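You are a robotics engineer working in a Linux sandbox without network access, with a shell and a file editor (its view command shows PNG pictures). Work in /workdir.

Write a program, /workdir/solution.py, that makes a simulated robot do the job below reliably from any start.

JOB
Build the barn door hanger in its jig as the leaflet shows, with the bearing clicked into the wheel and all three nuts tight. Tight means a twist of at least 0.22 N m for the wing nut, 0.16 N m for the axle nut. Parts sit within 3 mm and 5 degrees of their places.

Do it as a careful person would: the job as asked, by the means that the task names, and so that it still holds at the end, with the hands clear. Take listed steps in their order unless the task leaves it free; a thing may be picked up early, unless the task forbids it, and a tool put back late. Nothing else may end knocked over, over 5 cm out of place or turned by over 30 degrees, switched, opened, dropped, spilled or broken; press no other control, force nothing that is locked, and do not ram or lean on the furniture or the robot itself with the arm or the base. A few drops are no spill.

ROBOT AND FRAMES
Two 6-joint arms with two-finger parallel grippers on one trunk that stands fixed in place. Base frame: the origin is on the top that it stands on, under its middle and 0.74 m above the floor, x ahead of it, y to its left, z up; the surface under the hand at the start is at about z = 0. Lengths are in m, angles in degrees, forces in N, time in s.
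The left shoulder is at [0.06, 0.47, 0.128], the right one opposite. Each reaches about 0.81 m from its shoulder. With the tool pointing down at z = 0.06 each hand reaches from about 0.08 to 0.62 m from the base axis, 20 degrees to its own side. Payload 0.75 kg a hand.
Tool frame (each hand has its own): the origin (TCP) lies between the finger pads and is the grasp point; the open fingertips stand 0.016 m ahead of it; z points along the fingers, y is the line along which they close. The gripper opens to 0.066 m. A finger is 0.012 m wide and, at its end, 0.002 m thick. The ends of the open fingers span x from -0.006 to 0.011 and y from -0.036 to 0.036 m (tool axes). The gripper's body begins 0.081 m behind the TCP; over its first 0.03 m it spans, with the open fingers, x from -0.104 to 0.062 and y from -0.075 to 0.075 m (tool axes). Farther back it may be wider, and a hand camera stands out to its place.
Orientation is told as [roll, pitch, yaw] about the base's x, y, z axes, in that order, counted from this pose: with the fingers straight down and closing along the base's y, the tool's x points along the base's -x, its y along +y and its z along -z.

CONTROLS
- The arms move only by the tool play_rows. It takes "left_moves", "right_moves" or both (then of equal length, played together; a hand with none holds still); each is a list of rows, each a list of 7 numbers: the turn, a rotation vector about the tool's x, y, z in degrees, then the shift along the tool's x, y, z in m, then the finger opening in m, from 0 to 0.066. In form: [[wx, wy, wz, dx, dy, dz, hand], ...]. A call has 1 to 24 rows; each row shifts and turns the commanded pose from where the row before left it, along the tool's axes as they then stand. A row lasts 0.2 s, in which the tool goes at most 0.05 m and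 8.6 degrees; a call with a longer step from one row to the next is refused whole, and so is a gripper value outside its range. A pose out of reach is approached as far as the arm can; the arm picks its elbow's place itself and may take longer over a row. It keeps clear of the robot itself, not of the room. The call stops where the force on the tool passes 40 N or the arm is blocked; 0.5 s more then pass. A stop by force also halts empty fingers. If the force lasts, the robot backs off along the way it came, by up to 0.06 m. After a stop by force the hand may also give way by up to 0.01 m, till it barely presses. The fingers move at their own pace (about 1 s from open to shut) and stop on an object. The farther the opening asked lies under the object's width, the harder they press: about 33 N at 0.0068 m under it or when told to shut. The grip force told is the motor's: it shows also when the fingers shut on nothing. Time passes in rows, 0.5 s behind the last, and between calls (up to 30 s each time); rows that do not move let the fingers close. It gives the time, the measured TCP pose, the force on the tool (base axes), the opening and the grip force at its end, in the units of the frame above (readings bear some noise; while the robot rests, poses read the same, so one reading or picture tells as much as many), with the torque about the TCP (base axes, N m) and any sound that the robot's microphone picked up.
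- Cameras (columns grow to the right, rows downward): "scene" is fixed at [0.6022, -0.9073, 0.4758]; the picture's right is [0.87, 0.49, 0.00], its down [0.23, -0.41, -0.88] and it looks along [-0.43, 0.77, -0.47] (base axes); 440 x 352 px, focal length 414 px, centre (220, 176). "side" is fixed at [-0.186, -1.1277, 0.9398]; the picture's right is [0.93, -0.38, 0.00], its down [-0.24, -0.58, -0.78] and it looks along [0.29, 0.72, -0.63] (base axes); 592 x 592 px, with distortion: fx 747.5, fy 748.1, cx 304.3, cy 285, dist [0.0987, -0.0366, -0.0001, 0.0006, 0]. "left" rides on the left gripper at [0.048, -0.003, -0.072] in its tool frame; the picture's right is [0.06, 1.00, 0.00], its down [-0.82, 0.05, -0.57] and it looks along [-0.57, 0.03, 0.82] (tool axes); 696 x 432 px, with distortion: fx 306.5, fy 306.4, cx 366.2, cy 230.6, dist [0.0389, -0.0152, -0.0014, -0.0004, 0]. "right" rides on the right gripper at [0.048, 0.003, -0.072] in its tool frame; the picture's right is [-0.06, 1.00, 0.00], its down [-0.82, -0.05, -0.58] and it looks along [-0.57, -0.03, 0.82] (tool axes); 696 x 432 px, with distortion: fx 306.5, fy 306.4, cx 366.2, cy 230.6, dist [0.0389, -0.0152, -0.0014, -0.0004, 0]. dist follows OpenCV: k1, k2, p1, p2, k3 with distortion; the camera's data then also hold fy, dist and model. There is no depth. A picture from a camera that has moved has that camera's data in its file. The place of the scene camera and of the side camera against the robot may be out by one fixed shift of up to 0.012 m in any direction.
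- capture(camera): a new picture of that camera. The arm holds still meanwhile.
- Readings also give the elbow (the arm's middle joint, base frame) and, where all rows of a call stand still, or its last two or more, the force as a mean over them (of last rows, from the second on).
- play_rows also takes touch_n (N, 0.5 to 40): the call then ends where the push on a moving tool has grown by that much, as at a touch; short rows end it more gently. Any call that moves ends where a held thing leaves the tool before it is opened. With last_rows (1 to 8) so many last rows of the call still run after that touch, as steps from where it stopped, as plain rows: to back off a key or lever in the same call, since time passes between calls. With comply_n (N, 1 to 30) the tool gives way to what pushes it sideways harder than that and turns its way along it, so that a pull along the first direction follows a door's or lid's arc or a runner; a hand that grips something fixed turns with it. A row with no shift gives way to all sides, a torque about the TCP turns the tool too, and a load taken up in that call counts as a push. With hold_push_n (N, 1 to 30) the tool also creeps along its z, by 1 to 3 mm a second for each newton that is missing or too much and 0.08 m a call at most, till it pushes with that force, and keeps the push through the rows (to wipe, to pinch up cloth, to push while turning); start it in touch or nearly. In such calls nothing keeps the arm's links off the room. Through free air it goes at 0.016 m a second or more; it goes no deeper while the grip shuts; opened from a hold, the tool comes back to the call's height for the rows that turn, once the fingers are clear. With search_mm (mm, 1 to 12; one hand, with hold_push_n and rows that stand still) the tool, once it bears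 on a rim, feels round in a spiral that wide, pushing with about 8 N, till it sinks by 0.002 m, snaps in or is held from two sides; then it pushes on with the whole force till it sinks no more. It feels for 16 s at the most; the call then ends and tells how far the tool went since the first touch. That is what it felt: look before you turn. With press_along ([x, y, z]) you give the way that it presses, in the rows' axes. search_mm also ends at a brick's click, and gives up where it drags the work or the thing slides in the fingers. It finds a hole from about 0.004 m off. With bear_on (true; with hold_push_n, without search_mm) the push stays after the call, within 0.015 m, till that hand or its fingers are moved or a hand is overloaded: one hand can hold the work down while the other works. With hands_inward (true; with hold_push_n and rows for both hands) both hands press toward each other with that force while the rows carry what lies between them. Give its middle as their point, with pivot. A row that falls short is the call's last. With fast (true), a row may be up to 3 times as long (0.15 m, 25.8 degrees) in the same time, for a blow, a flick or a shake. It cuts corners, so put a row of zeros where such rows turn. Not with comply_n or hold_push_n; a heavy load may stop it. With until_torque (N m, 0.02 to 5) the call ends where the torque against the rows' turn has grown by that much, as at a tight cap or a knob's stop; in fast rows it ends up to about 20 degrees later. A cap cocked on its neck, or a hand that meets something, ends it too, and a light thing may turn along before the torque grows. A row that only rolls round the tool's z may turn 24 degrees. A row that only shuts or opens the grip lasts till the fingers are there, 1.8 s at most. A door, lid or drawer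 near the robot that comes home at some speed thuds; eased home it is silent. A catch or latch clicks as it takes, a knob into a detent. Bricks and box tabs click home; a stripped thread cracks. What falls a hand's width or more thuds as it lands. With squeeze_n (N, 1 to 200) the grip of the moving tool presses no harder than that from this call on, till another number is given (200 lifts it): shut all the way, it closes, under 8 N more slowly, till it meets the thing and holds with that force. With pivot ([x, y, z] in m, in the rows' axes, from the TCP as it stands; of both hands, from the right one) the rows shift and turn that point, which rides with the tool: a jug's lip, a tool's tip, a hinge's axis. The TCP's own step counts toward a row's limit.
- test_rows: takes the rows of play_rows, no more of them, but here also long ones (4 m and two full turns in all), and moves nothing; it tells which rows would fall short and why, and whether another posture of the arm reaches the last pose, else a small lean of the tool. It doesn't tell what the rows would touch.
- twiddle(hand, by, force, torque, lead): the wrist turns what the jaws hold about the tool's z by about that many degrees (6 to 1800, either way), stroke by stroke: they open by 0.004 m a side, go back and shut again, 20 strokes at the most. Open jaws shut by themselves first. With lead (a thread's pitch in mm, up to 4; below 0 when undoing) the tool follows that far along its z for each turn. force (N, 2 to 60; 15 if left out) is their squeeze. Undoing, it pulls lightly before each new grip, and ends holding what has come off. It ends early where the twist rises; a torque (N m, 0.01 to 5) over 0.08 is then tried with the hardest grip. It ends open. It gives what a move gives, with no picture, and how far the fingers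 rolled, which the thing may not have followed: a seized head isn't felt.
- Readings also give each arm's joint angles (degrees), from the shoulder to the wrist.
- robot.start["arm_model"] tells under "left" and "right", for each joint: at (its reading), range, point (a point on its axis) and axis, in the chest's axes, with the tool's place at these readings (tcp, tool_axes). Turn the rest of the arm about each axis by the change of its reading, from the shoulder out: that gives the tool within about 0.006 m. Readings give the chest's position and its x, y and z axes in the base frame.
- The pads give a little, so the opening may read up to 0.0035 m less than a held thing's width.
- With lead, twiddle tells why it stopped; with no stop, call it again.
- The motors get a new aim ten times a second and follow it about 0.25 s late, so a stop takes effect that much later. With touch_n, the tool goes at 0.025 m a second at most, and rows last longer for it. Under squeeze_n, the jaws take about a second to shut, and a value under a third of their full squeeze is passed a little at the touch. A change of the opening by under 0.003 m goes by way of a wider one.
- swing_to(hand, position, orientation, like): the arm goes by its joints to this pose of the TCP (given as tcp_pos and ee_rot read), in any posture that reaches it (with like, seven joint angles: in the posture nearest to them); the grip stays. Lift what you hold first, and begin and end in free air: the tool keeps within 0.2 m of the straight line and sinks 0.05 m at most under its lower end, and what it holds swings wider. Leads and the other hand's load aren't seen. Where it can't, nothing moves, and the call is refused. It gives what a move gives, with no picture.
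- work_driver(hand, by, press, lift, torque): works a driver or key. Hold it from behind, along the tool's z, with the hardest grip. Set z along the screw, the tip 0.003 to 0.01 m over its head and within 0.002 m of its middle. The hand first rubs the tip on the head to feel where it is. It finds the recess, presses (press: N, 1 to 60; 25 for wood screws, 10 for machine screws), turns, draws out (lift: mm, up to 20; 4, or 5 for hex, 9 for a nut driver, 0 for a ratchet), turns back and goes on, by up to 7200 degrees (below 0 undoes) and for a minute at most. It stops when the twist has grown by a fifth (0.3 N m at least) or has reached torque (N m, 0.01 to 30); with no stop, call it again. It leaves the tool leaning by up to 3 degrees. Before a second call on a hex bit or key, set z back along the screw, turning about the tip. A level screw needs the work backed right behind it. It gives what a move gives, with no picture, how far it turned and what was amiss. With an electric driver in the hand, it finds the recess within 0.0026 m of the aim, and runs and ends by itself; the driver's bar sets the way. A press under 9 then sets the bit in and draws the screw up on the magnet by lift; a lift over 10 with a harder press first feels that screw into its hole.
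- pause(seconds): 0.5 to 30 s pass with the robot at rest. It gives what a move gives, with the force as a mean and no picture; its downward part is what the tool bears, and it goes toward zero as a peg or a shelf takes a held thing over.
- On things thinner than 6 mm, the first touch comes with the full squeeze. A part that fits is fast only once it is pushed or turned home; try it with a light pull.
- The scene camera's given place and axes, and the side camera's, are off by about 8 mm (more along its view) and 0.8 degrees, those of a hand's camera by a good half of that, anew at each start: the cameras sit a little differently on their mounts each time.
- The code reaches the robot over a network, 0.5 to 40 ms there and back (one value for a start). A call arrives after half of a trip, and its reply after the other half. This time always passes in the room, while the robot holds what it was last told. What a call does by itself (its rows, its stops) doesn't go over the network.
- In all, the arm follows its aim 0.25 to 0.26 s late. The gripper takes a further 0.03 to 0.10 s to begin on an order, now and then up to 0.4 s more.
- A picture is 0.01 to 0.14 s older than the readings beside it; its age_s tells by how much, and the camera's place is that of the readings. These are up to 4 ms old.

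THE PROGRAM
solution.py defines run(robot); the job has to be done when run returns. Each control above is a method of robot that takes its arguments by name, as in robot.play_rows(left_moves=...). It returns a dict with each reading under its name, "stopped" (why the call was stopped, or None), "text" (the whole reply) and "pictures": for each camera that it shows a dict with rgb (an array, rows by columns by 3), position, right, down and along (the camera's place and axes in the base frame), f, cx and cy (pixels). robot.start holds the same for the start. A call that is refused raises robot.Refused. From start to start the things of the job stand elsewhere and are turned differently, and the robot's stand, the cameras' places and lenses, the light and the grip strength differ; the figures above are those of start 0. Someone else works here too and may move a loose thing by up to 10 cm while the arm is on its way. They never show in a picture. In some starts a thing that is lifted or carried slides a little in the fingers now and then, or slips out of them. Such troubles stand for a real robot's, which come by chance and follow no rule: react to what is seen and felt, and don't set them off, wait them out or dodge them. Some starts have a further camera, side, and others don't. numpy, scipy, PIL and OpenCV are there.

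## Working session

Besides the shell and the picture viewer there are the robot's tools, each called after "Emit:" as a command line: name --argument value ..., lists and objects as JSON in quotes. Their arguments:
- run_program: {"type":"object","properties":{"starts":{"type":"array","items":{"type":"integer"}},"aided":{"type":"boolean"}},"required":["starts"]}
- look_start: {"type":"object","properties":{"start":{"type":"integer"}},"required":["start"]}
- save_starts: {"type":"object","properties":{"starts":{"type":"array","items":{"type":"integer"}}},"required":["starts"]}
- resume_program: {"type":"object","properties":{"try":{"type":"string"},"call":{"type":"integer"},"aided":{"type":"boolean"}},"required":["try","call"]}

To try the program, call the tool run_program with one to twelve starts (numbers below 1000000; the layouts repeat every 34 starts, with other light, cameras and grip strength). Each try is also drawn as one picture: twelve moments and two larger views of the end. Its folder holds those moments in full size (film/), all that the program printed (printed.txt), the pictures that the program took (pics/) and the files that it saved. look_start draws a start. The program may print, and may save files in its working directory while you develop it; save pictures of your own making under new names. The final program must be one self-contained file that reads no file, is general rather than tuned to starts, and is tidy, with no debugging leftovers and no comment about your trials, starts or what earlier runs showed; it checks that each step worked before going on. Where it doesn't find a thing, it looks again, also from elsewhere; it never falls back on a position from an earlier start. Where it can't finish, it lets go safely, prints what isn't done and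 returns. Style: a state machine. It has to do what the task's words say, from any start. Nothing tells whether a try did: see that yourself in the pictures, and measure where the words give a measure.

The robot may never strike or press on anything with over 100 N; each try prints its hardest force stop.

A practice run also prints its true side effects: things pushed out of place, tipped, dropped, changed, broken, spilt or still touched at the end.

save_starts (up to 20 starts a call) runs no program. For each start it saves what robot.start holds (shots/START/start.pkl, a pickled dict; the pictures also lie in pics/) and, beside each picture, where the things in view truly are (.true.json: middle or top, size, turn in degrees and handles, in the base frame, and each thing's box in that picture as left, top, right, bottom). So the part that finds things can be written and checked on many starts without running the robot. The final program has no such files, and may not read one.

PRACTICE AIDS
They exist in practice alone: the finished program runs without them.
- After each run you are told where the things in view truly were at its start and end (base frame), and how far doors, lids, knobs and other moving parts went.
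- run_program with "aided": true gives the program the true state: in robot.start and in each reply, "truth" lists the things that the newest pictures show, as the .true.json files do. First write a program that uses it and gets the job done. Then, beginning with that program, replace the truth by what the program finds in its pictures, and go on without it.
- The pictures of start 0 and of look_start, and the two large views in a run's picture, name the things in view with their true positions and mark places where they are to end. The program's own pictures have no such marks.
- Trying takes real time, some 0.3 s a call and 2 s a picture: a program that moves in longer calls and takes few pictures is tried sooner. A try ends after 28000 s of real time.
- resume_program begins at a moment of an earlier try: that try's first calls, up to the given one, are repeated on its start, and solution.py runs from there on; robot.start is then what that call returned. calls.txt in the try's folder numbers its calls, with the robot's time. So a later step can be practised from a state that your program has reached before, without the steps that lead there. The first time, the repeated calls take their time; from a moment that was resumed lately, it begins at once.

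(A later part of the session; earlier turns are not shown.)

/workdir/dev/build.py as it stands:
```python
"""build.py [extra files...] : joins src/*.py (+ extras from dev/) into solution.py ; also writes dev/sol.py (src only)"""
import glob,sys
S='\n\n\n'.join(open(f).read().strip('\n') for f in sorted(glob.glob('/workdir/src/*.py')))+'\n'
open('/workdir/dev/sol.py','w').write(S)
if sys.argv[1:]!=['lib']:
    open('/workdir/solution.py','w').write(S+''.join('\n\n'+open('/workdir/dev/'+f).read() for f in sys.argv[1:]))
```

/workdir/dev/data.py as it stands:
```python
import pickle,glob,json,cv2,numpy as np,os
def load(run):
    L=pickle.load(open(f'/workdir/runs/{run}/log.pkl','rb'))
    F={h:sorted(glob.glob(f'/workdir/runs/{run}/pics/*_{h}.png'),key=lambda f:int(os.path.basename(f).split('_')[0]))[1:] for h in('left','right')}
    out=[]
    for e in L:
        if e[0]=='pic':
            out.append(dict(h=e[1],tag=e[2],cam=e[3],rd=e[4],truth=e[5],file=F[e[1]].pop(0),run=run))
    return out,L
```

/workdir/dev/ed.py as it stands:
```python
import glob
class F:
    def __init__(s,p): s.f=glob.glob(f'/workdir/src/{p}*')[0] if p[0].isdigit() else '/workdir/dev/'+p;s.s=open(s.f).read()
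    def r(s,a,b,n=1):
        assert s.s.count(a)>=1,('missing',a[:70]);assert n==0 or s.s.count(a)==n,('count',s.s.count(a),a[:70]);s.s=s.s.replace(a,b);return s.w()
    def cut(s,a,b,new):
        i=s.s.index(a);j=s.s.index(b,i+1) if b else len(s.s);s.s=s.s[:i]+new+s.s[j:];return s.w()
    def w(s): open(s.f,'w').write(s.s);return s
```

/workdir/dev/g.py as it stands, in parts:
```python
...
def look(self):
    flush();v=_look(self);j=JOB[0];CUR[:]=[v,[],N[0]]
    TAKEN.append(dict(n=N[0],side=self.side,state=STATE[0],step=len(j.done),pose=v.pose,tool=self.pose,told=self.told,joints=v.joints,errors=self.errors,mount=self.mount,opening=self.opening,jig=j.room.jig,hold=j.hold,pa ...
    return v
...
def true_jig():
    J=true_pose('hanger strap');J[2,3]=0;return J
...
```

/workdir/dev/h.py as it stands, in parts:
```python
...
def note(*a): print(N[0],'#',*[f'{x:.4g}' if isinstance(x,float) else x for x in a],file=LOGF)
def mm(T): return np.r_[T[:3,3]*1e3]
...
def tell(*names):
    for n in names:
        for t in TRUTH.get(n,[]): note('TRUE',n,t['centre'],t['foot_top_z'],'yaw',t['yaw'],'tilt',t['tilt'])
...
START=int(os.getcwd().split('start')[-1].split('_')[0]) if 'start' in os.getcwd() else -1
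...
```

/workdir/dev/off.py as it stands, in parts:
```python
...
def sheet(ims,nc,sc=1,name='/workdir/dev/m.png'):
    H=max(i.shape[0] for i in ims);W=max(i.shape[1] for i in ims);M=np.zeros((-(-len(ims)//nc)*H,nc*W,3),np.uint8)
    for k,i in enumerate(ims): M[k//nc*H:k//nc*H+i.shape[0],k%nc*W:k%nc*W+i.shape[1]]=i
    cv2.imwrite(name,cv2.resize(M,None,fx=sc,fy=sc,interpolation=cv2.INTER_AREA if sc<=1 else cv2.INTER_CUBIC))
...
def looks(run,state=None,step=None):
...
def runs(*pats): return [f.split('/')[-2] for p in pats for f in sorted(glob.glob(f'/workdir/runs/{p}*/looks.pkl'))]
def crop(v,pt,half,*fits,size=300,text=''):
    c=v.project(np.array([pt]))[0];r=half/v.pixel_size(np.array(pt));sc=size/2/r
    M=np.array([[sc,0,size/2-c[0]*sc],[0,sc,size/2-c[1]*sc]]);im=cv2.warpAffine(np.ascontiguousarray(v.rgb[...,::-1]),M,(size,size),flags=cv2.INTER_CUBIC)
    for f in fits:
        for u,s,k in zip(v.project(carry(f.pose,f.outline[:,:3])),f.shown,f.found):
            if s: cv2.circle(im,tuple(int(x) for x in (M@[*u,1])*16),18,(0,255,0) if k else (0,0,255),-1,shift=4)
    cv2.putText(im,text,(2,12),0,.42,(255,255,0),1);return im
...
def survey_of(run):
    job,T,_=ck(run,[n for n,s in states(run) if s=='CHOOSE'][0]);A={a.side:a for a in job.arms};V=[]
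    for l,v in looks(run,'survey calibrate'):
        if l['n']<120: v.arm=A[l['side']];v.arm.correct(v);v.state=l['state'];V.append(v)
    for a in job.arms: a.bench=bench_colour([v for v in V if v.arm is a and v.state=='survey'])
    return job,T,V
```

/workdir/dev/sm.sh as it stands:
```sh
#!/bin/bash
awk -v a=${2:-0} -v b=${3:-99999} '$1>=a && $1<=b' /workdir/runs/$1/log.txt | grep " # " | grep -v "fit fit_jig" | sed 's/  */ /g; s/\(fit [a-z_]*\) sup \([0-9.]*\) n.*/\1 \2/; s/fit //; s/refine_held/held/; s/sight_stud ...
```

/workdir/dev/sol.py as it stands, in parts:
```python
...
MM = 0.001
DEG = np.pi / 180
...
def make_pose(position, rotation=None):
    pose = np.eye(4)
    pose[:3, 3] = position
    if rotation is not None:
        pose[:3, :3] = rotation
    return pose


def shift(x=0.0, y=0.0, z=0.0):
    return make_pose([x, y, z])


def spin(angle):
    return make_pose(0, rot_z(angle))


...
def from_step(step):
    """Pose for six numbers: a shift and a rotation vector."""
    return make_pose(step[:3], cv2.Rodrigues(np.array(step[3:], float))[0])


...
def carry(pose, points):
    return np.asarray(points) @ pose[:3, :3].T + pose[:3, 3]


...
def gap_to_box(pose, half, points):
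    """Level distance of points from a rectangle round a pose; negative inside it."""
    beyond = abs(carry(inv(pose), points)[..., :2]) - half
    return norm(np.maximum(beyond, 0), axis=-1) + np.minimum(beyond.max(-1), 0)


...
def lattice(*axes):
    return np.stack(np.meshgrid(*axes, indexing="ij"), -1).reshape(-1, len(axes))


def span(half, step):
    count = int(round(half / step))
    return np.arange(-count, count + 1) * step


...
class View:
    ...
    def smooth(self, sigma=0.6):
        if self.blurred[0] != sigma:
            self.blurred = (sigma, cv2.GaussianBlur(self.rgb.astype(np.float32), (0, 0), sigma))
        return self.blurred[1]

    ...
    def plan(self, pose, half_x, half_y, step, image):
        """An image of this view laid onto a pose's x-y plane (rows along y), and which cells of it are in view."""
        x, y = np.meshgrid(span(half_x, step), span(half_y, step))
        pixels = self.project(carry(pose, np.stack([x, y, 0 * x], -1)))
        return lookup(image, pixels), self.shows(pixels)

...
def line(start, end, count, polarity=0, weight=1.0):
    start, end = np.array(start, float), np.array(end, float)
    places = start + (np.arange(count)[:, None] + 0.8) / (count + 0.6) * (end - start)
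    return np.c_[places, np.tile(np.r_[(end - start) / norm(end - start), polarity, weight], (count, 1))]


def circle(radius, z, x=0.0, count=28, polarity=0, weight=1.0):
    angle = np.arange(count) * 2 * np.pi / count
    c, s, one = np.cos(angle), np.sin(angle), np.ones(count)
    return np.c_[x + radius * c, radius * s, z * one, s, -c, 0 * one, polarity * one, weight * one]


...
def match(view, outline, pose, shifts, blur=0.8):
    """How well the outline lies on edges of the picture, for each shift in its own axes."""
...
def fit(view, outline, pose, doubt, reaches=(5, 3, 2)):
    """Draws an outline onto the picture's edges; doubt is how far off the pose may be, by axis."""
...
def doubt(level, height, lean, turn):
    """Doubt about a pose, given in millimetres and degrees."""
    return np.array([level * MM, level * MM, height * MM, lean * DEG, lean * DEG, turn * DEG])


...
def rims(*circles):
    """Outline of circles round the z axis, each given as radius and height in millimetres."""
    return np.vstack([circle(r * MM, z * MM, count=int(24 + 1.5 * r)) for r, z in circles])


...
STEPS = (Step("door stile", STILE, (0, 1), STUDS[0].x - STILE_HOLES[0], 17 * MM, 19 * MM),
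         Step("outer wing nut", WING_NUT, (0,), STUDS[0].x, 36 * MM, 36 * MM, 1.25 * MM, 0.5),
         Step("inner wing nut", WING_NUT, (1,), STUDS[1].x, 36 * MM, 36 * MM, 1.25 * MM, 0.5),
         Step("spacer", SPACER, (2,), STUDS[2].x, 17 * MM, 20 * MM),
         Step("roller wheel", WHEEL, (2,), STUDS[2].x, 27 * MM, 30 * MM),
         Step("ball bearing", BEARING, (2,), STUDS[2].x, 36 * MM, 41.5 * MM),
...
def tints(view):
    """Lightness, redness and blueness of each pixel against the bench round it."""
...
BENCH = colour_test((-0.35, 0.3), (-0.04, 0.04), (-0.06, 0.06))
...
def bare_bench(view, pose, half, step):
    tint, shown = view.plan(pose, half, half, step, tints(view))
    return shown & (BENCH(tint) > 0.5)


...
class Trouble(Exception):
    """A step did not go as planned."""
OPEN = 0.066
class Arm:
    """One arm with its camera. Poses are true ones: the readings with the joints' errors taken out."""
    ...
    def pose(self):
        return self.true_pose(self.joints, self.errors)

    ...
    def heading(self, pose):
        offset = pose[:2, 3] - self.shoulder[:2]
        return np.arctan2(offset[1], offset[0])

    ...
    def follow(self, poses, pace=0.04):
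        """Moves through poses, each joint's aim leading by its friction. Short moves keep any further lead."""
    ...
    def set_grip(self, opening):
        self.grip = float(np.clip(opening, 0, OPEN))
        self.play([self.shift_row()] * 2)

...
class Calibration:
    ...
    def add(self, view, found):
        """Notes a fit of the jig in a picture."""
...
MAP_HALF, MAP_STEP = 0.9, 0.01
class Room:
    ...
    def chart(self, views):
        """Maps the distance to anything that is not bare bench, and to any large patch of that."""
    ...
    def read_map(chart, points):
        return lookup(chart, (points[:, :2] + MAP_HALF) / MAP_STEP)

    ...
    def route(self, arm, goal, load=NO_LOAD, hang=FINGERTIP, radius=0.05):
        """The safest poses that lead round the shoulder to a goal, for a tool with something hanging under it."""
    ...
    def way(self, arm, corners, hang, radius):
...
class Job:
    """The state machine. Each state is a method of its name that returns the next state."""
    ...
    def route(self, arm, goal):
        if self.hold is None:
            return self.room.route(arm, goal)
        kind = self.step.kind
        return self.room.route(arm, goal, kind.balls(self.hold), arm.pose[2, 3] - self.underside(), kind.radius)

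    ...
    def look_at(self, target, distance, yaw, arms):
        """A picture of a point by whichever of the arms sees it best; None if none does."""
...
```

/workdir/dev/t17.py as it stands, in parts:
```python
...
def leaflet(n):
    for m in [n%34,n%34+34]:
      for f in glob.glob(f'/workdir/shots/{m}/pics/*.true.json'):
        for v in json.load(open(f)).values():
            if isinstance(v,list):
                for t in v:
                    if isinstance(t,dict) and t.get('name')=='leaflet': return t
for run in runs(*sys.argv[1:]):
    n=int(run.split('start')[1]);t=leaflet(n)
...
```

View /workdir/dev/m.png

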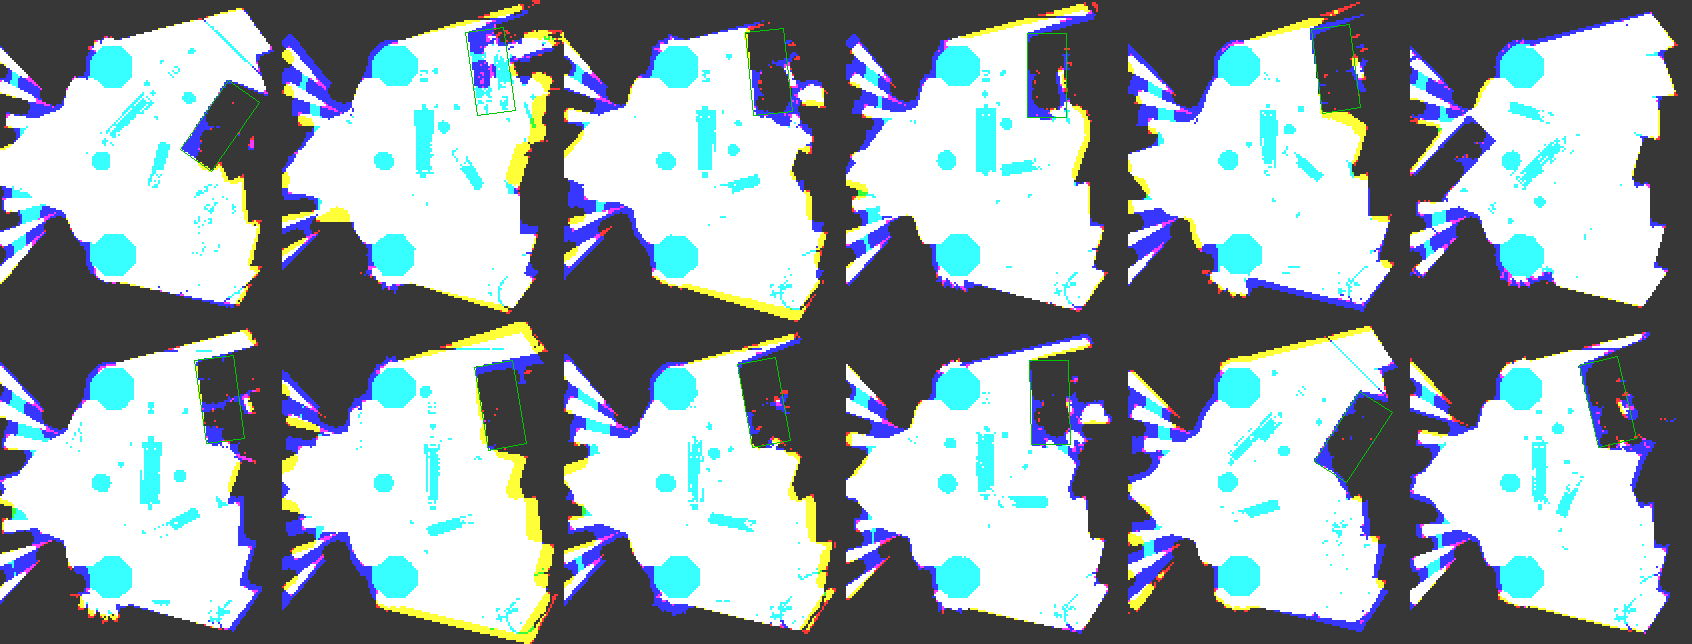

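```bash
cd /workdir/dev && cat > t21.py <<'E'
from off import *
from t17 import leaflet
ims=[]
for run in runs('027','029','031'):
    t=leaflet(int(run.split('start')[1]))
    if not t: continue
    job,T,V=survey_of(run);V=[v for v in V if v.state=='survey'][:18];job.room.chart(V)
    P=carry(shift(*t['centre'][:2])@spin(t['yaw']*DEG),lattice(span(.2,.02),span(.09,.01),[0]))
    cov=(job.room.read_map(job.room.open,P)<0.005).mean()
    if cov<0.9:
        print(run,'%.2f'%cov,[a.bench for a in job.arms])
        sh=[(job.room.read_map(np.float32(bare_bench(v,np.eye(4),MAP_HALF,MAP_STEP)),P).mean(),i) for i,v in enumerate(V)];print(np.array(sorted(sh)[-4:]).T)
        v=V[max(sh)[1]];ti=tints(v);ims+=[v.rgb[...,::-1],np.uint8(np.clip(128+ti*[200,800,500],0,255)),np.uint8(np.dstack([BENCH(ti)>.5]*3)*255)]
if ims: sheet(ims[:9],3,0.7)
E
python3 t21.py
```

```text
029_start152 0.87 [array([220.28, 178.54, 142.24], dtype=float32), array([225.57, 197.3 , 159.24], dtype=float32)]
[[ 0.    0.03  0.04  0.1 ]
 [17.   14.   16.   15.  ]]
031_start156 0.40 [array([196.79, 178.46, 146.22], dtype=float32), array([216.22, 187.07, 145.48], dtype=float32)]
[[ 0.04  0.1   0.15  0.26]
 [14.   17.   16.   15.  ]]
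```

View /workdir/dev/m.png

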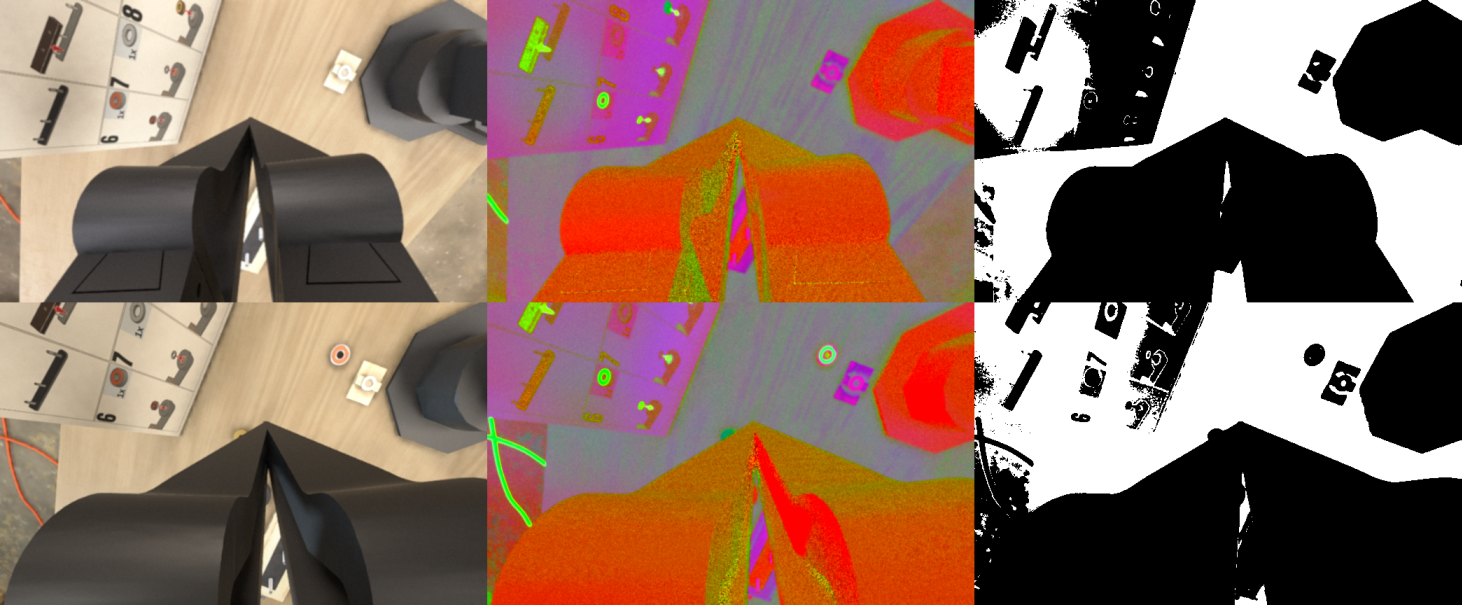

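```bash
cd /workdir/dev && sed -i 's/^for run in runs(\*sys.argv\[1:\]):/for run in runs(*sys.argv[1:]) if __name__=="__main__" else []:/' t17.py && cat > t21.py <<'E'
from off import *
import sol
from t17 import leaflet
R={}
for run in runs('027','029','031'):
    t=leaflet(int(run.split('start')[1]))
    if not t: continue
    job,T,V=survey_of(run);V=[v for v in V if v.state=='survey'][:18];L=shift(*t['centre'][:2])@spin(t['yaw']*DEG)
    P=carry(L,lattice(span(.2,.02),span(.09,.01),[0]));G=lattice(span(.6,.01),span(.6,.01),[0]);G=G[gap_to_box(L,(.21,.1),G)>.03]
    for lim in (.093,.065,.05,.04,.03):
        def bb(view,pose,half,step):
            tint,shown=view.plan(pose,half,half,step,tints(view));return shown&(BENCH(tint)>.5)&(tint[...,2]<lim)
        sol.bare_bench=bb;job.room.chart(V)
        if lim==.093: G=G[job.room.read_map(job.room.open,G)>.05]
        R.setdefault(lim,[]).append(((job.room.read_map(job.room.open,P)<0.005).mean(),(job.room.read_map(job.room.open,G)<0).mean(),(job.room.read_map(job.room.bare,G)<0.01).mean()))
for lim,a in R.items():
    a=np.sort(a,0);print(lim,a[:5,0],a[-4:,1]*100,np.median(a[:,2]),a[-2:,2])
E
python3 t21.py
```

```text
0.093 [0.4  0.87 0.92 0.94 0.97] [0. 0. 0. 0.] 0.1300184162062615 [0.14 0.14]
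0.065 [0.85 0.92 0.97 0.98 0.98] [0. 0. 0. 0.] 0.13184173935027177 [0.14 0.14]
0.05 [0.95 0.96 0.98 0.98 0.98] [0. 0. 0. 0.] 0.1334850208570345 [0.14 0.15]
0.04 [0.96 0.98 0.98 0.98 0.98] [0.  0.  0.  0.1] 0.13744845682868925 [0.15 0.15]
0.03 [0.97 0.98 0.98 0.99 0.99] [0.01 0.02 0.06 0.11] 0.14380560350551055 [0.15 0.15]
```

```bash
cd /workdir/dev && python3 - <<'E'
from ed import F
F('40').r('''def bare_bench(view, pose, half, step):
    tint, shown = view.plan(pose, half, half, step, tints(view))
    return shown & (BENCH(tint) > 0.5)''','''def bare_bench(view, half, step):
    """Which cells of a plan round the base show the bench's wood; paper is a little bluer."""
    tint, shown = view.plan(np.eye(4), half, half, step, tints(view))
    return shown & (BENCH(tint) > 0.5) & (tint[..., 2] < 0.045)''')
F('60').r("bare_bench(view, np.eye(4), MAP_HALF, MAP_STEP)","bare_bench(view, MAP_HALF, MAP_STEP)")
E
cat > drop.py <<'E'
# practice only: lets go of parts on the way, to exercise the recovery
import json
DROPPED=set();_travel=Job.travel
def travel(self,arm,goal):
    i=STEPS.index(self.step)
    if self.hold is not None and STATE[0]=='aim' and i not in DROPPED and i in json.load(open('/workdir/dev/drop.txt')):
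        DROPPED.add(i);rng=np.random.default_rng(START*10+i);way=self.route(arm,goal);k=int(rng.uniform(0.1,0.85)*len(way))
        rows_=Arm.rows
        def rows(a,poses):
            Arm.rows=rows_;R=rows_(a,poses)
            for r in R[-3:]: r[6]=min(OPEN,a.opening+0.008)
            return R
        Arm.rows=rows;arm.follow(way[:k+2],0.03);note('DROP',self.step.name,mm(arm.pose));arm.set_grip(0)
        raise Trouble('practice drop')
    return _travel(self,arm,goal)
Job.travel=travel
_search=Job.search
def _tell_search(self):
    f=find_parts
    def g(*a): tell(self.step.kind.name);return f(*a)
    return g
_fp=find_parts
def find_parts(views,room,kinds):
    tell(JOB[0].step.kind.name);return _fp(views,room,kinds)
E
echo "[0,1,2,3,4,5,6,7]" > drop.txt; cd ..; python3 dev/build.py h.py g.py drop.py
```

```text
(no output)
```

Emit:
run_program --starts '[204,207,210,216,218,230]' --aided true

```text
start 204: the program ran to its end; ended at 606 s after 505 calls; force stops 0; side effects: none; picture: runs/032_start204/film.png
truly, at the start (base frame, m): door stile middle [0.427, 0.069, 0.01], turned 115.0 degrees; spacer middle [0.222, -0.354, 0.005], turned -58.0 degrees; roller wheel middle [0.051, -0.293, 0.008], turned -180.0 degrees; washer middle [0.195, -0.425, 0.015], turned -90.0 degrees; wing nut middle [0.184, 0.324, 0.01], turned 31.0 degrees; wing nut middle [0.139, 0.135, 0.01], turned -94.0 degrees; ball bearing middle [0.291, -0.438, 0.005], turned -31.0 degrees; axle nut middle [0.115, -0.185, 0.007], turned -89.0 degrees; leaflet middle [0.52, -0.419, 0.133], turned -96.0 degrees; hanger strap middle [0.195, -0.099, 0.039], turned -90.0 degrees
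truly, at the end (base frame, m): door stile middle [0.228, -0.042, 0.026], turned 3.0 degrees; spacer middle [0.222, -0.354, 0.005], turned -58.0 degrees; roller wheel middle [0.051, -0.293, 0.008], turned -180.0 degrees; washer middle [0.195, -0.425, 0.015], turned -90.0 degrees; wing nut middle [0.195, 0.005, 0.046], turned 42.0 degrees; wing nut middle [0.198, 0.127, 0.008], turned -32.0 degrees; ball bearing middle [0.291, -0.438, 0.005], turned -31.0 degrees; axle nut middle [0.115, -0.185, 0.007], turned -89.0 degrees; leaflet middle [0.52, -0.419, 0.133], turned -96.0 degrees
aim: practice drop
regrip: the fingers closed to 0 mm, not on the door stile
door stile: done
aim: practice drop
screw: the fingers closed to 6 mm, not on the wing nut
giving up at the outer wing nut: too many tries to survey
not done: outer wing nut, inner wing nut, spacer, roller wheel, ball bearing, washer, axle nut

start 207: the program ran to its end; ended at 672 s after 594 calls; force stops 0; side effects: none; picture: runs/032_start207/film.png
truly, at the start (base frame, m): door stile middle [0.399, 0.092, 0.01], turned -144.0 degrees; spacer middle [0.309, -0.386, 0.005], turned 90.0 degrees; roller wheel middle [0.323, -0.154, 0.008], turned 74.0 degrees; washer middle [0.195, -0.425, 0.015], turned -90.0 degrees; wing nut middle [0.225, 0.259, 0.01], turned -89.0 degrees; wing nut middle [0.094, 0.126, 0.01], turned -129.0 degrees; ball bearing middle [0.332, -0.084, 0.005], turned -100.0 degrees; axle nut middle [0.316, -0.293, 0.007], turned 148.0 degrees; hanger strap middle [0.195, -0.099, 0.039], turned -90.0 degrees; leaflet middle [0.535, -0.433, 0.133], turned -96.0 degrees
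truly, at the end (base frame, m): door stile middle [0.195, -0.014, 0.026], turned -90.0 degrees; spacer middle [0.309, -0.386, 0.005], turned 90.0 degrees; roller wheel middle [0.323, -0.154, 0.008], turned 74.0 degrees; washer middle [0.195, -0.425, 0.015], turned -90.0 degrees; wing nut middle [0.279, 0.077, 0.007], turned 115.0 degrees; wing nut middle [0.195, 0.005, 0.046], turned -176.0 degrees; ball bearing middle [0.332, -0.084, 0.005], turned -100.0 degrees; axle nut middle [0.316, -0.293, 0.007], turned 148.0 degrees; leaflet middle [0.535, -0.433, 0.133], turned -96.0 degrees
aim: practice drop
door stile: done
aim: practice drop
outer wing nut: done
aim: practice drop
giving up at the inner wing nut: too many tries to survey
not done: inner wing nut, spacer, roller wheel, ball bearing, washer, axle nut

start 210: the program ran to its end; ended at 586 s after 542 calls; force stops 0; side effects: none; picture: runs/032_start210/film.png
truly, at the start (base frame, m): door stile middle [0.357, 0.044, 0.01], turned -148.0 degrees; spacer middle [0.345, -0.224, 0.005], turned -21.0 degrees; roller wheel middle [0.015, -0.181, 0.008], turned 63.0 degrees; washer middle [0.195, -0.425, 0.015], turned -90.0 degrees; wing nut middle [0.266, 0.168, 0.01], turned 136.0 degrees; wing nut middle [0.062, 0.106, 0.01], turned 176.0 degrees; ball bearing middle [0.311, -0.08, 0.005], turned 84.0 degrees; axle nut middle [0.298, -0.195, 0.007], turned 109.0 degrees; hanger strap middle [0.195, -0.099, 0.039], turned -90.0 degrees; leaflet middle [0.519, -0.432, 0.133], turned -95.0 degrees
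truly, at the end (base frame, m): door stile middle [0.196, -0.014, 0.026], turned -91.0 degrees; spacer middle [0.345, -0.224, 0.005], turned -21.0 degrees; roller wheel middle [0.015, -0.181, 0.008], turned 63.0 degrees; washer middle [0.195, -0.425, 0.015], turned -90.0 degrees; wing nut middle [0.195, 0.005, 0.046], turned -177.0 degrees; wing nut middle [0.064, 0.136, 0.007], turned 176.0 degrees; ball bearing middle [0.311, -0.08, 0.005], turned 84.0 degrees; axle nut middle [0.298, -0.195, 0.007], turned 109.0 degrees; leaflet middle [0.519, -0.432, 0.133], turned -95.0 degrees
aim: practice drop
door stile: done
aim: practice drop
outer wing nut: done
aim: practice drop
giving up at the inner wing nut: too many tries to survey
not done: inner wing nut, spacer, roller wheel, ball bearing, washer, axle nut

start 216: the program ran to its end; ended at 625 s after 556 calls; force stops 0; side effects: none; picture: runs/032_start216/film.png
truly, at the start (base frame, m): door stile middle [0.371, 0.028, 0.01], turned 159.0 degrees; spacer middle [0.072, -0.237, 0.005], turned -42.0 degrees; roller wheel middle [0.299, -0.196, 0.008], turned 146.0 degrees; washer middle [0.195, -0.425, 0.015], turned -90.0 degrees; wing nut middle [0.305, 0.173, 0.01], turned -107.0 degrees; wing nut middle [0.276, 0.277, 0.01], turned -92.0 degrees; ball bearing middle [0.333, -0.357, 0.005], turned 88.0 degrees; axle nut middle [0.451, -0.152, 0.007], turned 17.0 degrees; hanger strap middle [0.195, -0.099, 0.039], turned -90.0 degrees; leaflet middle [0.54, -0.463, 0.133], turned -98.0 degrees
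truly, at the end (base frame, m): door stile middle [0.195, -0.015, 0.026], turned -91.0 degrees; spacer middle [0.072, -0.237, 0.005], turned -42.0 degrees; roller wheel middle [0.299, -0.196, 0.008], turned 146.0 degrees; washer middle [0.195, -0.425, 0.015], turned -90.0 degrees; wing nut middle [0.195, 0.005, 0.046], turned 4.0 degrees; wing nut middle [0.282, 0.062, 0.007], turned -133.0 degrees; ball bearing middle [0.333, -0.357, 0.005], turned 88.0 degrees; axle nut middle [0.451, -0.152, 0.007], turned 17.0 degrees; leaflet middle [0.54, -0.463, 0.133], turned -98.0 degrees
aim: practice drop
door stile: done
aim: practice drop
outer wing nut: done
aim: practice drop
giving up at the inner wing nut: too many tries to survey
not done: inner wing nut, spacer, roller wheel, ball bearing, washer, axle nut

start 218: the program ran to its end; ended at 939 s after 814 calls; force stops 0; side effects: none; picture: runs/032_start218/film.png
truly, at the start (base frame, m): door stile middle [0.399, 0.003, 0.01], turned -84.0 degrees; spacer middle [0.245, -0.364, 0.005], turned 28.0 degrees; roller wheel middle [0.261, -0.293, 0.008], turned -93.0 degrees; washer middle [0.195, -0.425, 0.015], turned -90.0 degrees; wing nut middle [0.146, 0.181, 0.01], turned -112.0 degrees; wing nut middle [0.374, 0.246, 0.01], turned -18.0 degrees; ball bearing middle [0.314, -0.026, 0.005], turned 103.0 degrees; axle nut middle [0.04, -0.244, 0.007], turned -1.0 degrees; hanger strap middle [0.195, -0.099, 0.039], turned -90.0 degrees; leaflet middle [0.524, -0.428, 0.133], turned -99.0 degrees
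truly, at the end (base frame, m): door stile middle [0.194, -0.017, 0.026], turned -90.0 degrees; spacer middle [0.195, -0.206, 0.022], turned 65.0 degrees; roller wheel middle [0.195, -0.207, 0.035], turned -158.0 degrees; washer middle [0.194, -0.207, 0.047], turned -118.0 degrees; wing nut middle [0.195, 0.004, 0.046], turned 1.0 degrees; wing nut middle [0.195, -0.076, 0.046], turned -128.0 degrees; ball bearing middle [0.195, -0.207, 0.041], turned 106.0 degrees; axle nut middle [0.194, -0.207, 0.056], turned 138.0 degrees; leaflet middle [0.524, -0.428, 0.133], turned -99.0 degrees
aim: practice drop
door stile: done
aim: practice drop
outer wing nut: done
aim: practice drop
inner wing nut: done
aim: practice drop
spacer: done
aim: practice drop
roller wheel: done
aim: practice drop
ball bearing: done
aim: practice drop
washer: done
aim: practice drop
axle nut: done
the hanger is built

start 230: the program ran to its end; ended at 602 s after 533 calls; force stops 0; side effects: none; picture: runs/032_start230/film.png
truly, at the start (base frame, m): door stile middle [0.129, -0.188, 0.01], turned 119.0 degrees; spacer middle [-0.092, 0.363, 0.005], turned -141.0 degrees; roller wheel middle [0.066, 0.189, 0.008], turned 145.0 degrees; washer middle [-0.085, 0.233, 0.015], turned 135.0 degrees; wing nut middle [0.407, -0.309, 0.01], turned -7.0 degrees; wing nut middle [0.372, -0.106, 0.01], turned 50.0 degrees; ball bearing middle [0.27, 0.14, 0.005], turned -118.0 degrees; axle nut middle [-0.139, 0.168, 0.007], turned 157.0 degrees; hanger strap middle [0.146, 0.003, 0.039], turned 135.0 degrees
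truly, at the end (base frame, m): door stile middle [0.204, -0.056, 0.026], turned 135.0 degrees; spacer middle [-0.092, 0.363, 0.005], turned -141.0 degrees; roller wheel middle [0.066, 0.189, 0.008], turned 145.0 degrees; washer middle [-0.085, 0.233, 0.015], turned 135.0 degrees; wing nut middle [0.219, -0.071, 0.046], turned 144.0 degrees; wing nut middle [0.303, -0.063, 0.009], turned 78.0 degrees; ball bearing middle [0.27, 0.14, 0.005], turned -118.0 degrees; axle nut middle [-0.139, 0.168, 0.007], turned 157.0 degrees
aim: practice drop
door stile: done
aim: practice drop
outer wing nut: done
giving up at the inner wing nut: too many tries to survey
not done: inner wing nut, spacer, roller wheel, ball bearing, washer, axle nut
```

```bash
cd /workdir && for r in runs/032*; do echo $r; grep -A40 "DROP" $r/log.txt | grep "DROP\|TRUE" | awk '/DROP/{print; n=0; next} n<2{print; n++}' | sed 's/  */ /g' | grep -v "tilt 0.0$\|tilt 0$" | cut -c1-120; done; dev/sm.sh 032_start204 100 175 | cut -c1-200;  dev/sm.sh 032_start230 250 300 | cut -c1-200
```

```text
runs/032_start204
110 # DROP door stile [226.31 -8.21 98.34]
117 # TRUE door stile [0.248, -0.015, 0.044] [0.0, 0.088] yaw -17 tilt 18
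130 # TRUE door stile [0.218, -0.057, 0.043] [0.016, 0.071] yaw -50 tilt 47
149 # DROP outer wing nut [181.32 55.31 97.25]
157 # TRUE wing nut [0.198, 0.127, 0.008] [-0.006, 0.022] yaw -32 tilt 90
runs/032_start207
108 # DROP door stile [296.82 29.47 97.39]
175 # DROP outer wing nut [222.41 41.35 95.75]
183 # TRUE wing nut [0.236, 0.09, 0.018] [-0.005, 0.04] yaw -11 tilt 69
378 # DROP inner wing nut [237.62 39.7 90.4 ]
386 # TRUE wing nut [0.279, 0.077, 0.007] [-0.005, 0.019] yaw 115 tilt 123
runs/032_start210
110 # DROP door stile [268.6 8.21 95.29]
118 # TRUE door stile [0.33, 0.031, 0.018] [0.0, 0.036] yaw -133 tilt 5
179 # DROP outer wing nut [261.23 132.9 65.46]
300 # DROP inner wing nut [112.32 113.89 73.45]
308 # TRUE wing nut [0.064, 0.136, 0.007] [-0.005, 0.019] yaw 176 tilt 123
runs/032_start216
113 # DROP door stile [225.32 -5.95 96.77]
120 # TRUE door stile [0.272, 0.007, 0.022] [0.0, 0.044] yaw -155 tilt 6
125 # TRUE door stile [0.272, 0.007, 0.022] [0.0, 0.044] yaw -155 tilt 6
186 # DROP outer wing nut [217.36 42.88 95.24]
314 # DROP inner wing nut [227.26 22.01 96.22]
322 # TRUE wing nut [0.282, 0.062, 0.007] [-0.005, 0.019] yaw -133 tilt 123
runs/032_start218
111 # DROP door stile [265.18 -23.89 115.35]
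120 # TRUE door stile [0.346, -0.018, 0.015] [0.0, 0.03] yaw -92 tilt 12
188 # DROP outer wing nut [320.95 132.8 67.36]
304 # DROP inner wing nut [261.45 -0.82 94.82]
438 # DROP spacer [ 249.08 -301.61 73.12]
503 # DROP roller wheel [ 248.52 -236.93 97.65]
567 # DROP ball bearing [ 213.31 -182.26 105.08]
574 # TRUE ball bearing [0.292, -0.134, 0.005] [0.0, 0.009] yaw 87 tilt 180
578 # TRUE ball bearing [0.292, -0.134, 0.005] [0.0, 0.009] yaw 87 tilt 180
652 # DROP washer [ 238.22 -322.48 75.99]
660 # TRUE washer [0.204, -0.378, 0.002] [0.0, 0.003] yaw 95 tilt 180
729 # DROP axle nut [ 70.91 -234.07 63.94]
753 # TRUE axle nut [0.051, -0.245, 0.046] [0.039, 0.054] yaw 5 tilt 1
runs/032_start230
112 # DROP door stile [246.1 -21.81 87.32]
120 # TRUE door stile [0.29, 0.009, 0.01] [0.0, 0.019] yaw 126 tilt 180
176 # DROP outer wing nut [238.61 -77.33 96.91]
 fit_stile 0.98; fit_stile 0.82; hold [ 4.18 0.09 18.38] under 34.0 yaw -178.8;
107 AIM DROP door stile [226.31 -8.21 98.34]; EXC Trouble('practice drop');
111 RECOVER 
114 CHECK ss 0.70; ss 0.18; fit_stile 0.39; fit_stile 0.27; height 27.7;
117 REGRIP EXC Trouble('the fingers closed to 0 mm, not on the door stile');
124 RECOVER 
125 RELEASE 
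127 CHECK ss 0.69; ss 0.50; fit_stile 0.34; fit_stile 0.29; height -6.3;
130 CHOOSE plan left cost 0.18 [-76.89 346.48 19. 17.11 0. 0. ];
132 APPROACH refine 0.70;
136 GRASP held 0.63; hold [ 1.23 0.05 16.54] under 36.6 yaw -0.6;
147 AIM DROP outer wing nut [181.32 55.31 97.25]; EXC Trouble('practice drop');
150 RECOVER 
153 SEARCH parts spacer[ 224. -353. 0.] axle nut[ 118. -186. 0.] roller wheel[ 55. -294. 0.] washer[ 198. -424. 13.] ball bearing[ 295. -435. 0.] wing nut[;
166 CHOOSE plan left cost 0.27 [-50.18 190.15 19. -82.18 0. 0. ];
167 APPROACH refine 0.67;
173 GRASP 


285 TIGHTEN 
286 RELEASE 
288 CHECK ss 0.64; ss 0.57; fit_on_stud 0.60; height 37.0;
291 CHOOSE plan right cost 14.27 [ 64.04 436.96 55. -77.96 0. 0. ];
292 APPROACH 
295 SEARCH 
```

```bash
cd /workdir && grep "STATE SEARCH" runs/032_start2{04,07,10,16,30}/log.txt | cut -c1-70; grep -h "TRUE wing" runs/032_start230/log.txt | sort -u -k4 | head -5; grep -h "TRUE wing" runs/032_start207/log.txt | sort -u -k4 | head; cat > dev/e4.py <<'E'
def experiment(job,state):
    job.arm.look();G=job.room.jig@inv(true_jig());out=[]
    t=max(TRUTH['wing nut'],key=lambda t:t['tilt']);note(t);p=carry(G,t['centre'])
    for d,y in ((0.12,0),(0.12,60),(0.12,120),(0.12,-60),(0.12,-120),(0.2,0)):
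        job.look_at(p,d,lambda a:a.heading(make_pose(p))+y*DEG,[job.arm])
E
python3 dev/build.py h.py g.py e4.py; echo "032_start216 318" > dev/resume.txt
```

```text
runs/032_start204/log.txt:153 # STATE SEARCH outer wing nut cpu 22
runs/032_start204/log.txt:265 # STATE SEARCH outer wing nut cpu 26
runs/032_start207/log.txt:112 # STATE SEARCH door stile cpu 22
runs/032_start207/log.txt:179 # STATE SEARCH outer wing nut cpu 27
runs/032_start207/log.txt:382 # STATE SEARCH inner wing nut cpu 46
runs/032_start207/log.txt:394 # STATE SEARCH inner wing nut cpu 48
runs/032_start207/log.txt:468 # STATE SEARCH inner wing nut cpu 66
runs/032_start210/log.txt:114 # STATE SEARCH door stile cpu 22
runs/032_start210/log.txt:183 # STATE SEARCH outer wing nut cpu 27
runs/032_start210/log.txt:304 # STATE SEARCH inner wing nut cpu 29
runs/032_start216/log.txt:120 # STATE SEARCH door stile cpu 22
runs/032_start216/log.txt:190 # STATE SEARCH outer wing nut cpu 27
runs/032_start216/log.txt:318 # STATE SEARCH inner wing nut cpu 29
runs/032_start230/log.txt:116 # STATE SEARCH door stile cpu 22
runs/032_start230/log.txt:183 # STATE SEARCH outer wing nut cpu 27
runs/032_start230/log.txt:295 # STATE SEARCH inner wing nut cpu 30
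291 # TRUE wing nut [0.219, -0.071, 0.046] [0.036, 0.056] yaw 144 tilt 0
183 # TRUE wing nut [0.253, -0.074, 0.046] [0.036, 0.056] yaw 143 tilt 0
291 # TRUE wing nut [0.303, -0.063, 0.009] [-0.007, 0.024] yaw 78 tilt 85
173 # TRUE wing nut [0.371, -0.105, 0.048] [0.038, 0.058] yaw 50 tilt 0
173 # TRUE wing nut [0.407, -0.309, 0.01] [0.0, 0.02] yaw -7 tilt 0
210 # TRUE wing nut [0.092, 0.128, 0.048] [0.037, 0.058] yaw -129 tilt 1
173 # TRUE wing nut [0.094, 0.126, 0.01] [0.0, 0.02] yaw -129 tilt 0
304 # TRUE wing nut [0.195, 0.005, 0.046] [0.036, 0.056] yaw -176 tilt 0
173 # TRUE wing nut [0.223, 0.259, 0.046] [0.036, 0.056] yaw -89 tilt 0
183 # TRUE wing nut [0.236, 0.09, 0.018] [-0.005, 0.04] yaw -11 tilt 69
376 # TRUE wing nut [0.236, 0.093, 0.049] [0.028, 0.07] yaw -28 tilt 39
304 # TRUE wing nut [0.238, 0.093, 0.013] [-0.008, 0.033] yaw -13 tilt 38
386 # TRUE wing nut [0.279, 0.077, 0.007] [-0.005, 0.019] yaw 115 tilt 123
```

Emit:
resume_program --try "032_start216" --call 318 --aided true

```text
start 216: the program ran to its end; ended at 418 s after 27 calls; force stops 0; side effects: none; picture: runs/033_start216/film.png
truly, at the start (base frame, m): door stile middle [0.371, 0.028, 0.01], turned 159.0 degrees; spacer middle [0.072, -0.237, 0.005], turned -42.0 degrees; roller wheel middle [0.299, -0.196, 0.008], turned 146.0 degrees; washer middle [0.195, -0.425, 0.015], turned -90.0 degrees; wing nut middle [0.305, 0.173, 0.01], turned -107.0 degrees; wing nut middle [0.276, 0.277, 0.01], turned -92.0 degrees; ball bearing middle [0.333, -0.357, 0.005], turned 88.0 degrees; axle nut middle [0.451, -0.152, 0.007], turned 17.0 degrees; hanger strap middle [0.195, -0.099, 0.039], turned -90.0 degrees; leaflet middle [0.54, -0.463, 0.133], turned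 -98.0 degrees
truly, at the end (base frame, m): door stile middle [0.195, -0.015, 0.026], turned -91.0 degrees; spacer middle [0.072, -0.237, 0.005], turned -42.0 degrees; roller wheel middle [0.299, -0.196, 0.008], turned 146.0 degrees; washer middle [0.195, -0.425, 0.015], turned -90.0 degrees; wing nut middle [0.195, 0.005, 0.046], turned 4.0 degrees; wing nut middle [0.282, 0.062, 0.007], turned -133.0 degrees; ball bearing middle [0.333, -0.357, 0.005], turned 88.0 degrees; axle nut middle [0.451, -0.152, 0.007], turned 17.0 degrees; hanger strap middle [0.195, -0.099, 0.039], turned -90.0 degrees; leaflet middle [0.54, -0.463, 0.133], turned -98.0 degrees
```

```bash
cd /workdir/dev && grep "'tilt" ../runs/033*/log.txt | cut -c1-400; python3 - <<'E'
from off import *
ims=[]
for l,v in list(looks('033_start216'))[1:]:
    t=max(l['truth']['wing nut'],key=lambda t:t['tilt']);s=l['truth']['hanger strap'][0]
    p=carry(l['jig']@inv(shift(*s['centre'][:2])@spin(s['yaw']*DEG)),t['centre']);ims.append(crop(v,p,.032,size=380))
sheet(ims,3)
E
echo "032_start204 153" > resume.txt
```

```text
320 # {'name': 'wing nut', 'centre': [0.282, 0.062, 0.007], 'size': [0.039, 0.016, 0.02], 'yaw': -133.0, 'tilt': 123, 'foot_top_z': [-0.005, 0.019]}
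```

View /workdir/dev/m.png

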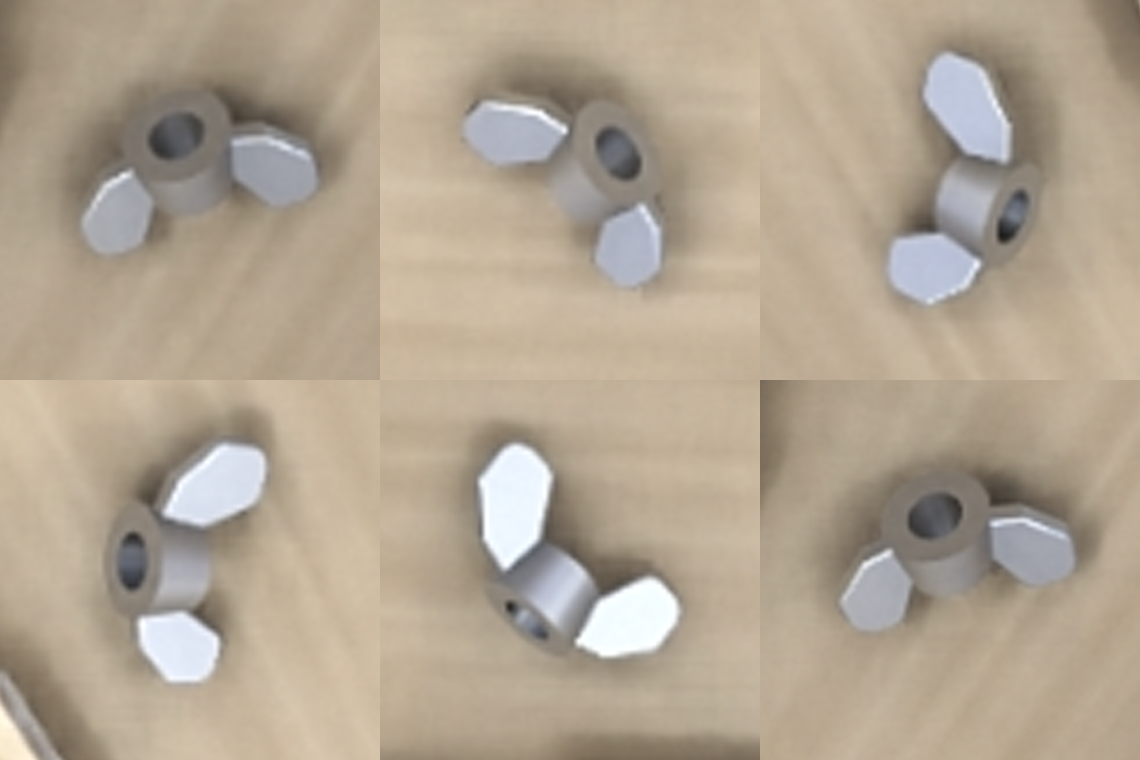

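Emit:
resume_program --try "032_start204" --call 153 --aided true

```text
start 204: the program ran to its end; ended at 215 s after 27 calls; force stops 0; side effects: none; picture: runs/034_start204/film.png
truly, at the start (base frame, m): door stile middle [0.427, 0.069, 0.01], turned 115.0 degrees; spacer middle [0.222, -0.354, 0.005], turned -58.0 degrees; roller wheel middle [0.051, -0.293, 0.008], turned -180.0 degrees; washer middle [0.195, -0.425, 0.015], turned -90.0 degrees; wing nut middle [0.184, 0.324, 0.01], turned 31.0 degrees; wing nut middle [0.139, 0.135, 0.01], turned -94.0 degrees; ball bearing middle [0.291, -0.438, 0.005], turned -31.0 degrees; axle nut middle [0.115, -0.185, 0.007], turned -89.0 degrees; leaflet middle [0.52, -0.419, 0.133], turned -96.0 degrees; hanger strap middle [0.195, -0.099, 0.039], turned -90.0 degrees
truly, at the end (base frame, m): door stile middle [0.219, -0.054, 0.041], turned -40.0 degrees; spacer middle [0.222, -0.354, 0.005], turned -58.0 degrees; roller wheel middle [0.051, -0.293, 0.008], turned -180.0 degrees; washer middle [0.195, -0.425, 0.015], turned -90.0 degrees; wing nut middle [0.184, 0.324, 0.01], turned 31.0 degrees; wing nut middle [0.198, 0.127, 0.008], turned -32.0 degrees; ball bearing middle [0.291, -0.438, 0.005], turned -31.0 degrees; axle nut middle [0.115, -0.185, 0.007], turned -89.0 degrees; hanger strap middle [0.195, -0.099, 0.039], turned -90.0 degrees; leaflet middle [0.52, -0.419, 0.133], turned -96.0 degrees
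```

```bash
cd /workdir/dev && cat > t22.py <<'E'
from off import *
def truth_pt(l):
    t=max(l['truth']['wing nut'],key=lambda t:t['tilt']);s=l['truth']['hanger strap'][0]
    return carry(l['jig']@inv(shift(*s['centre'][:2])@spin(s['yaw']*DEG)),t['centre']),t
W=np.array([(7.5,1.5),(13,4.5),(18,11),(19.5,16),(18.5,19),(15,20),(12,19),(8,14),(6.8,10)])*MM
def outline():
    E=[line([e*a[0],1.5*MM,a[1]],[e*b[0],1.5*MM,b[1]],4) for e in(-1,1) for a,b in zip(W,W[1:])]
    return np.vstack(E+[rims((4.25,0),(7.9,0))])
if __name__=='__main__':
  ims=[];pl=[]
  for l,v in list(looks('034_start204'))[1:]:
    ims.append(crop(v,truth_pt(l)[0],.032,size=280))
  for l,v in list(looks('033_start216'))[1:6]:
    p,t=truth_pt(l);O=outline();sh=lattice(span(8*MM,.4*MM),span(8*MM,.4*MM),[0]);best=(0,)
    for y in (0,180):
        P=make_pose(p)@spin((t['yaw']+y)*DEG)@from_step([0,0,0,123*DEG,0,0])@shift(z=-.01)
        s=match(v,O,P,sh@P[:3,:3],1.2);best=max(best,(s.max(),make_pose(sh[s.argmax()])@P),key=lambda e:e[0])
    f=fit(v,O,best[1],doubt(2,2,2,2),(4,3,2));print(f.support,f.pose[:3,3]*1e3,np.arccos(f.pose[2,2])/DEG,f.pose[2,0]/DEG)
    im,_=v.plan(f.pose@shift(0,1.5*MM,10*MM)@from_step([0,0,0,np.pi/2,0,0]),21*MM,12*MM,0.075*MM,v.smooth(.3));pl.append(np.uint8(im[...,::-1]).copy())
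  for im in pl:
    for x in range(-20,21,5):
        for z in range(0,21,5): cv2.circle(im,(int((x+21)/.075),int((z+2)/.075)),1,(0,0,255),-1)
  sheet(ims,6,name='m1.png');a=cv2.imread('m1.png');sheet(pl,3,name='m1.png');sheet([cv2.imread('m1.png'),a],1);cv2.imwrite('m.png',cv2.imread('m.png')[:930])
E
python3 t22.py
```

```text
0.6356589147286822 [268.87  71.12  14.56] 123.79298865672926 0.20297456979187772
0.7441860465116279 [268.04  70.67  13.44] 124.04413680816967 0.8924543964106776
0.5891472868217055 [268.38  70.36  11.73] 123.89490200887916 0.5280592196369192
0.7906976744186046 [269.34  70.06  12.24] 123.8322630787661 -1.0468450741359792
0.6434108527131783 [269.03  69.99  11.71] 123.80694284004302 -0.3100420896305831
```

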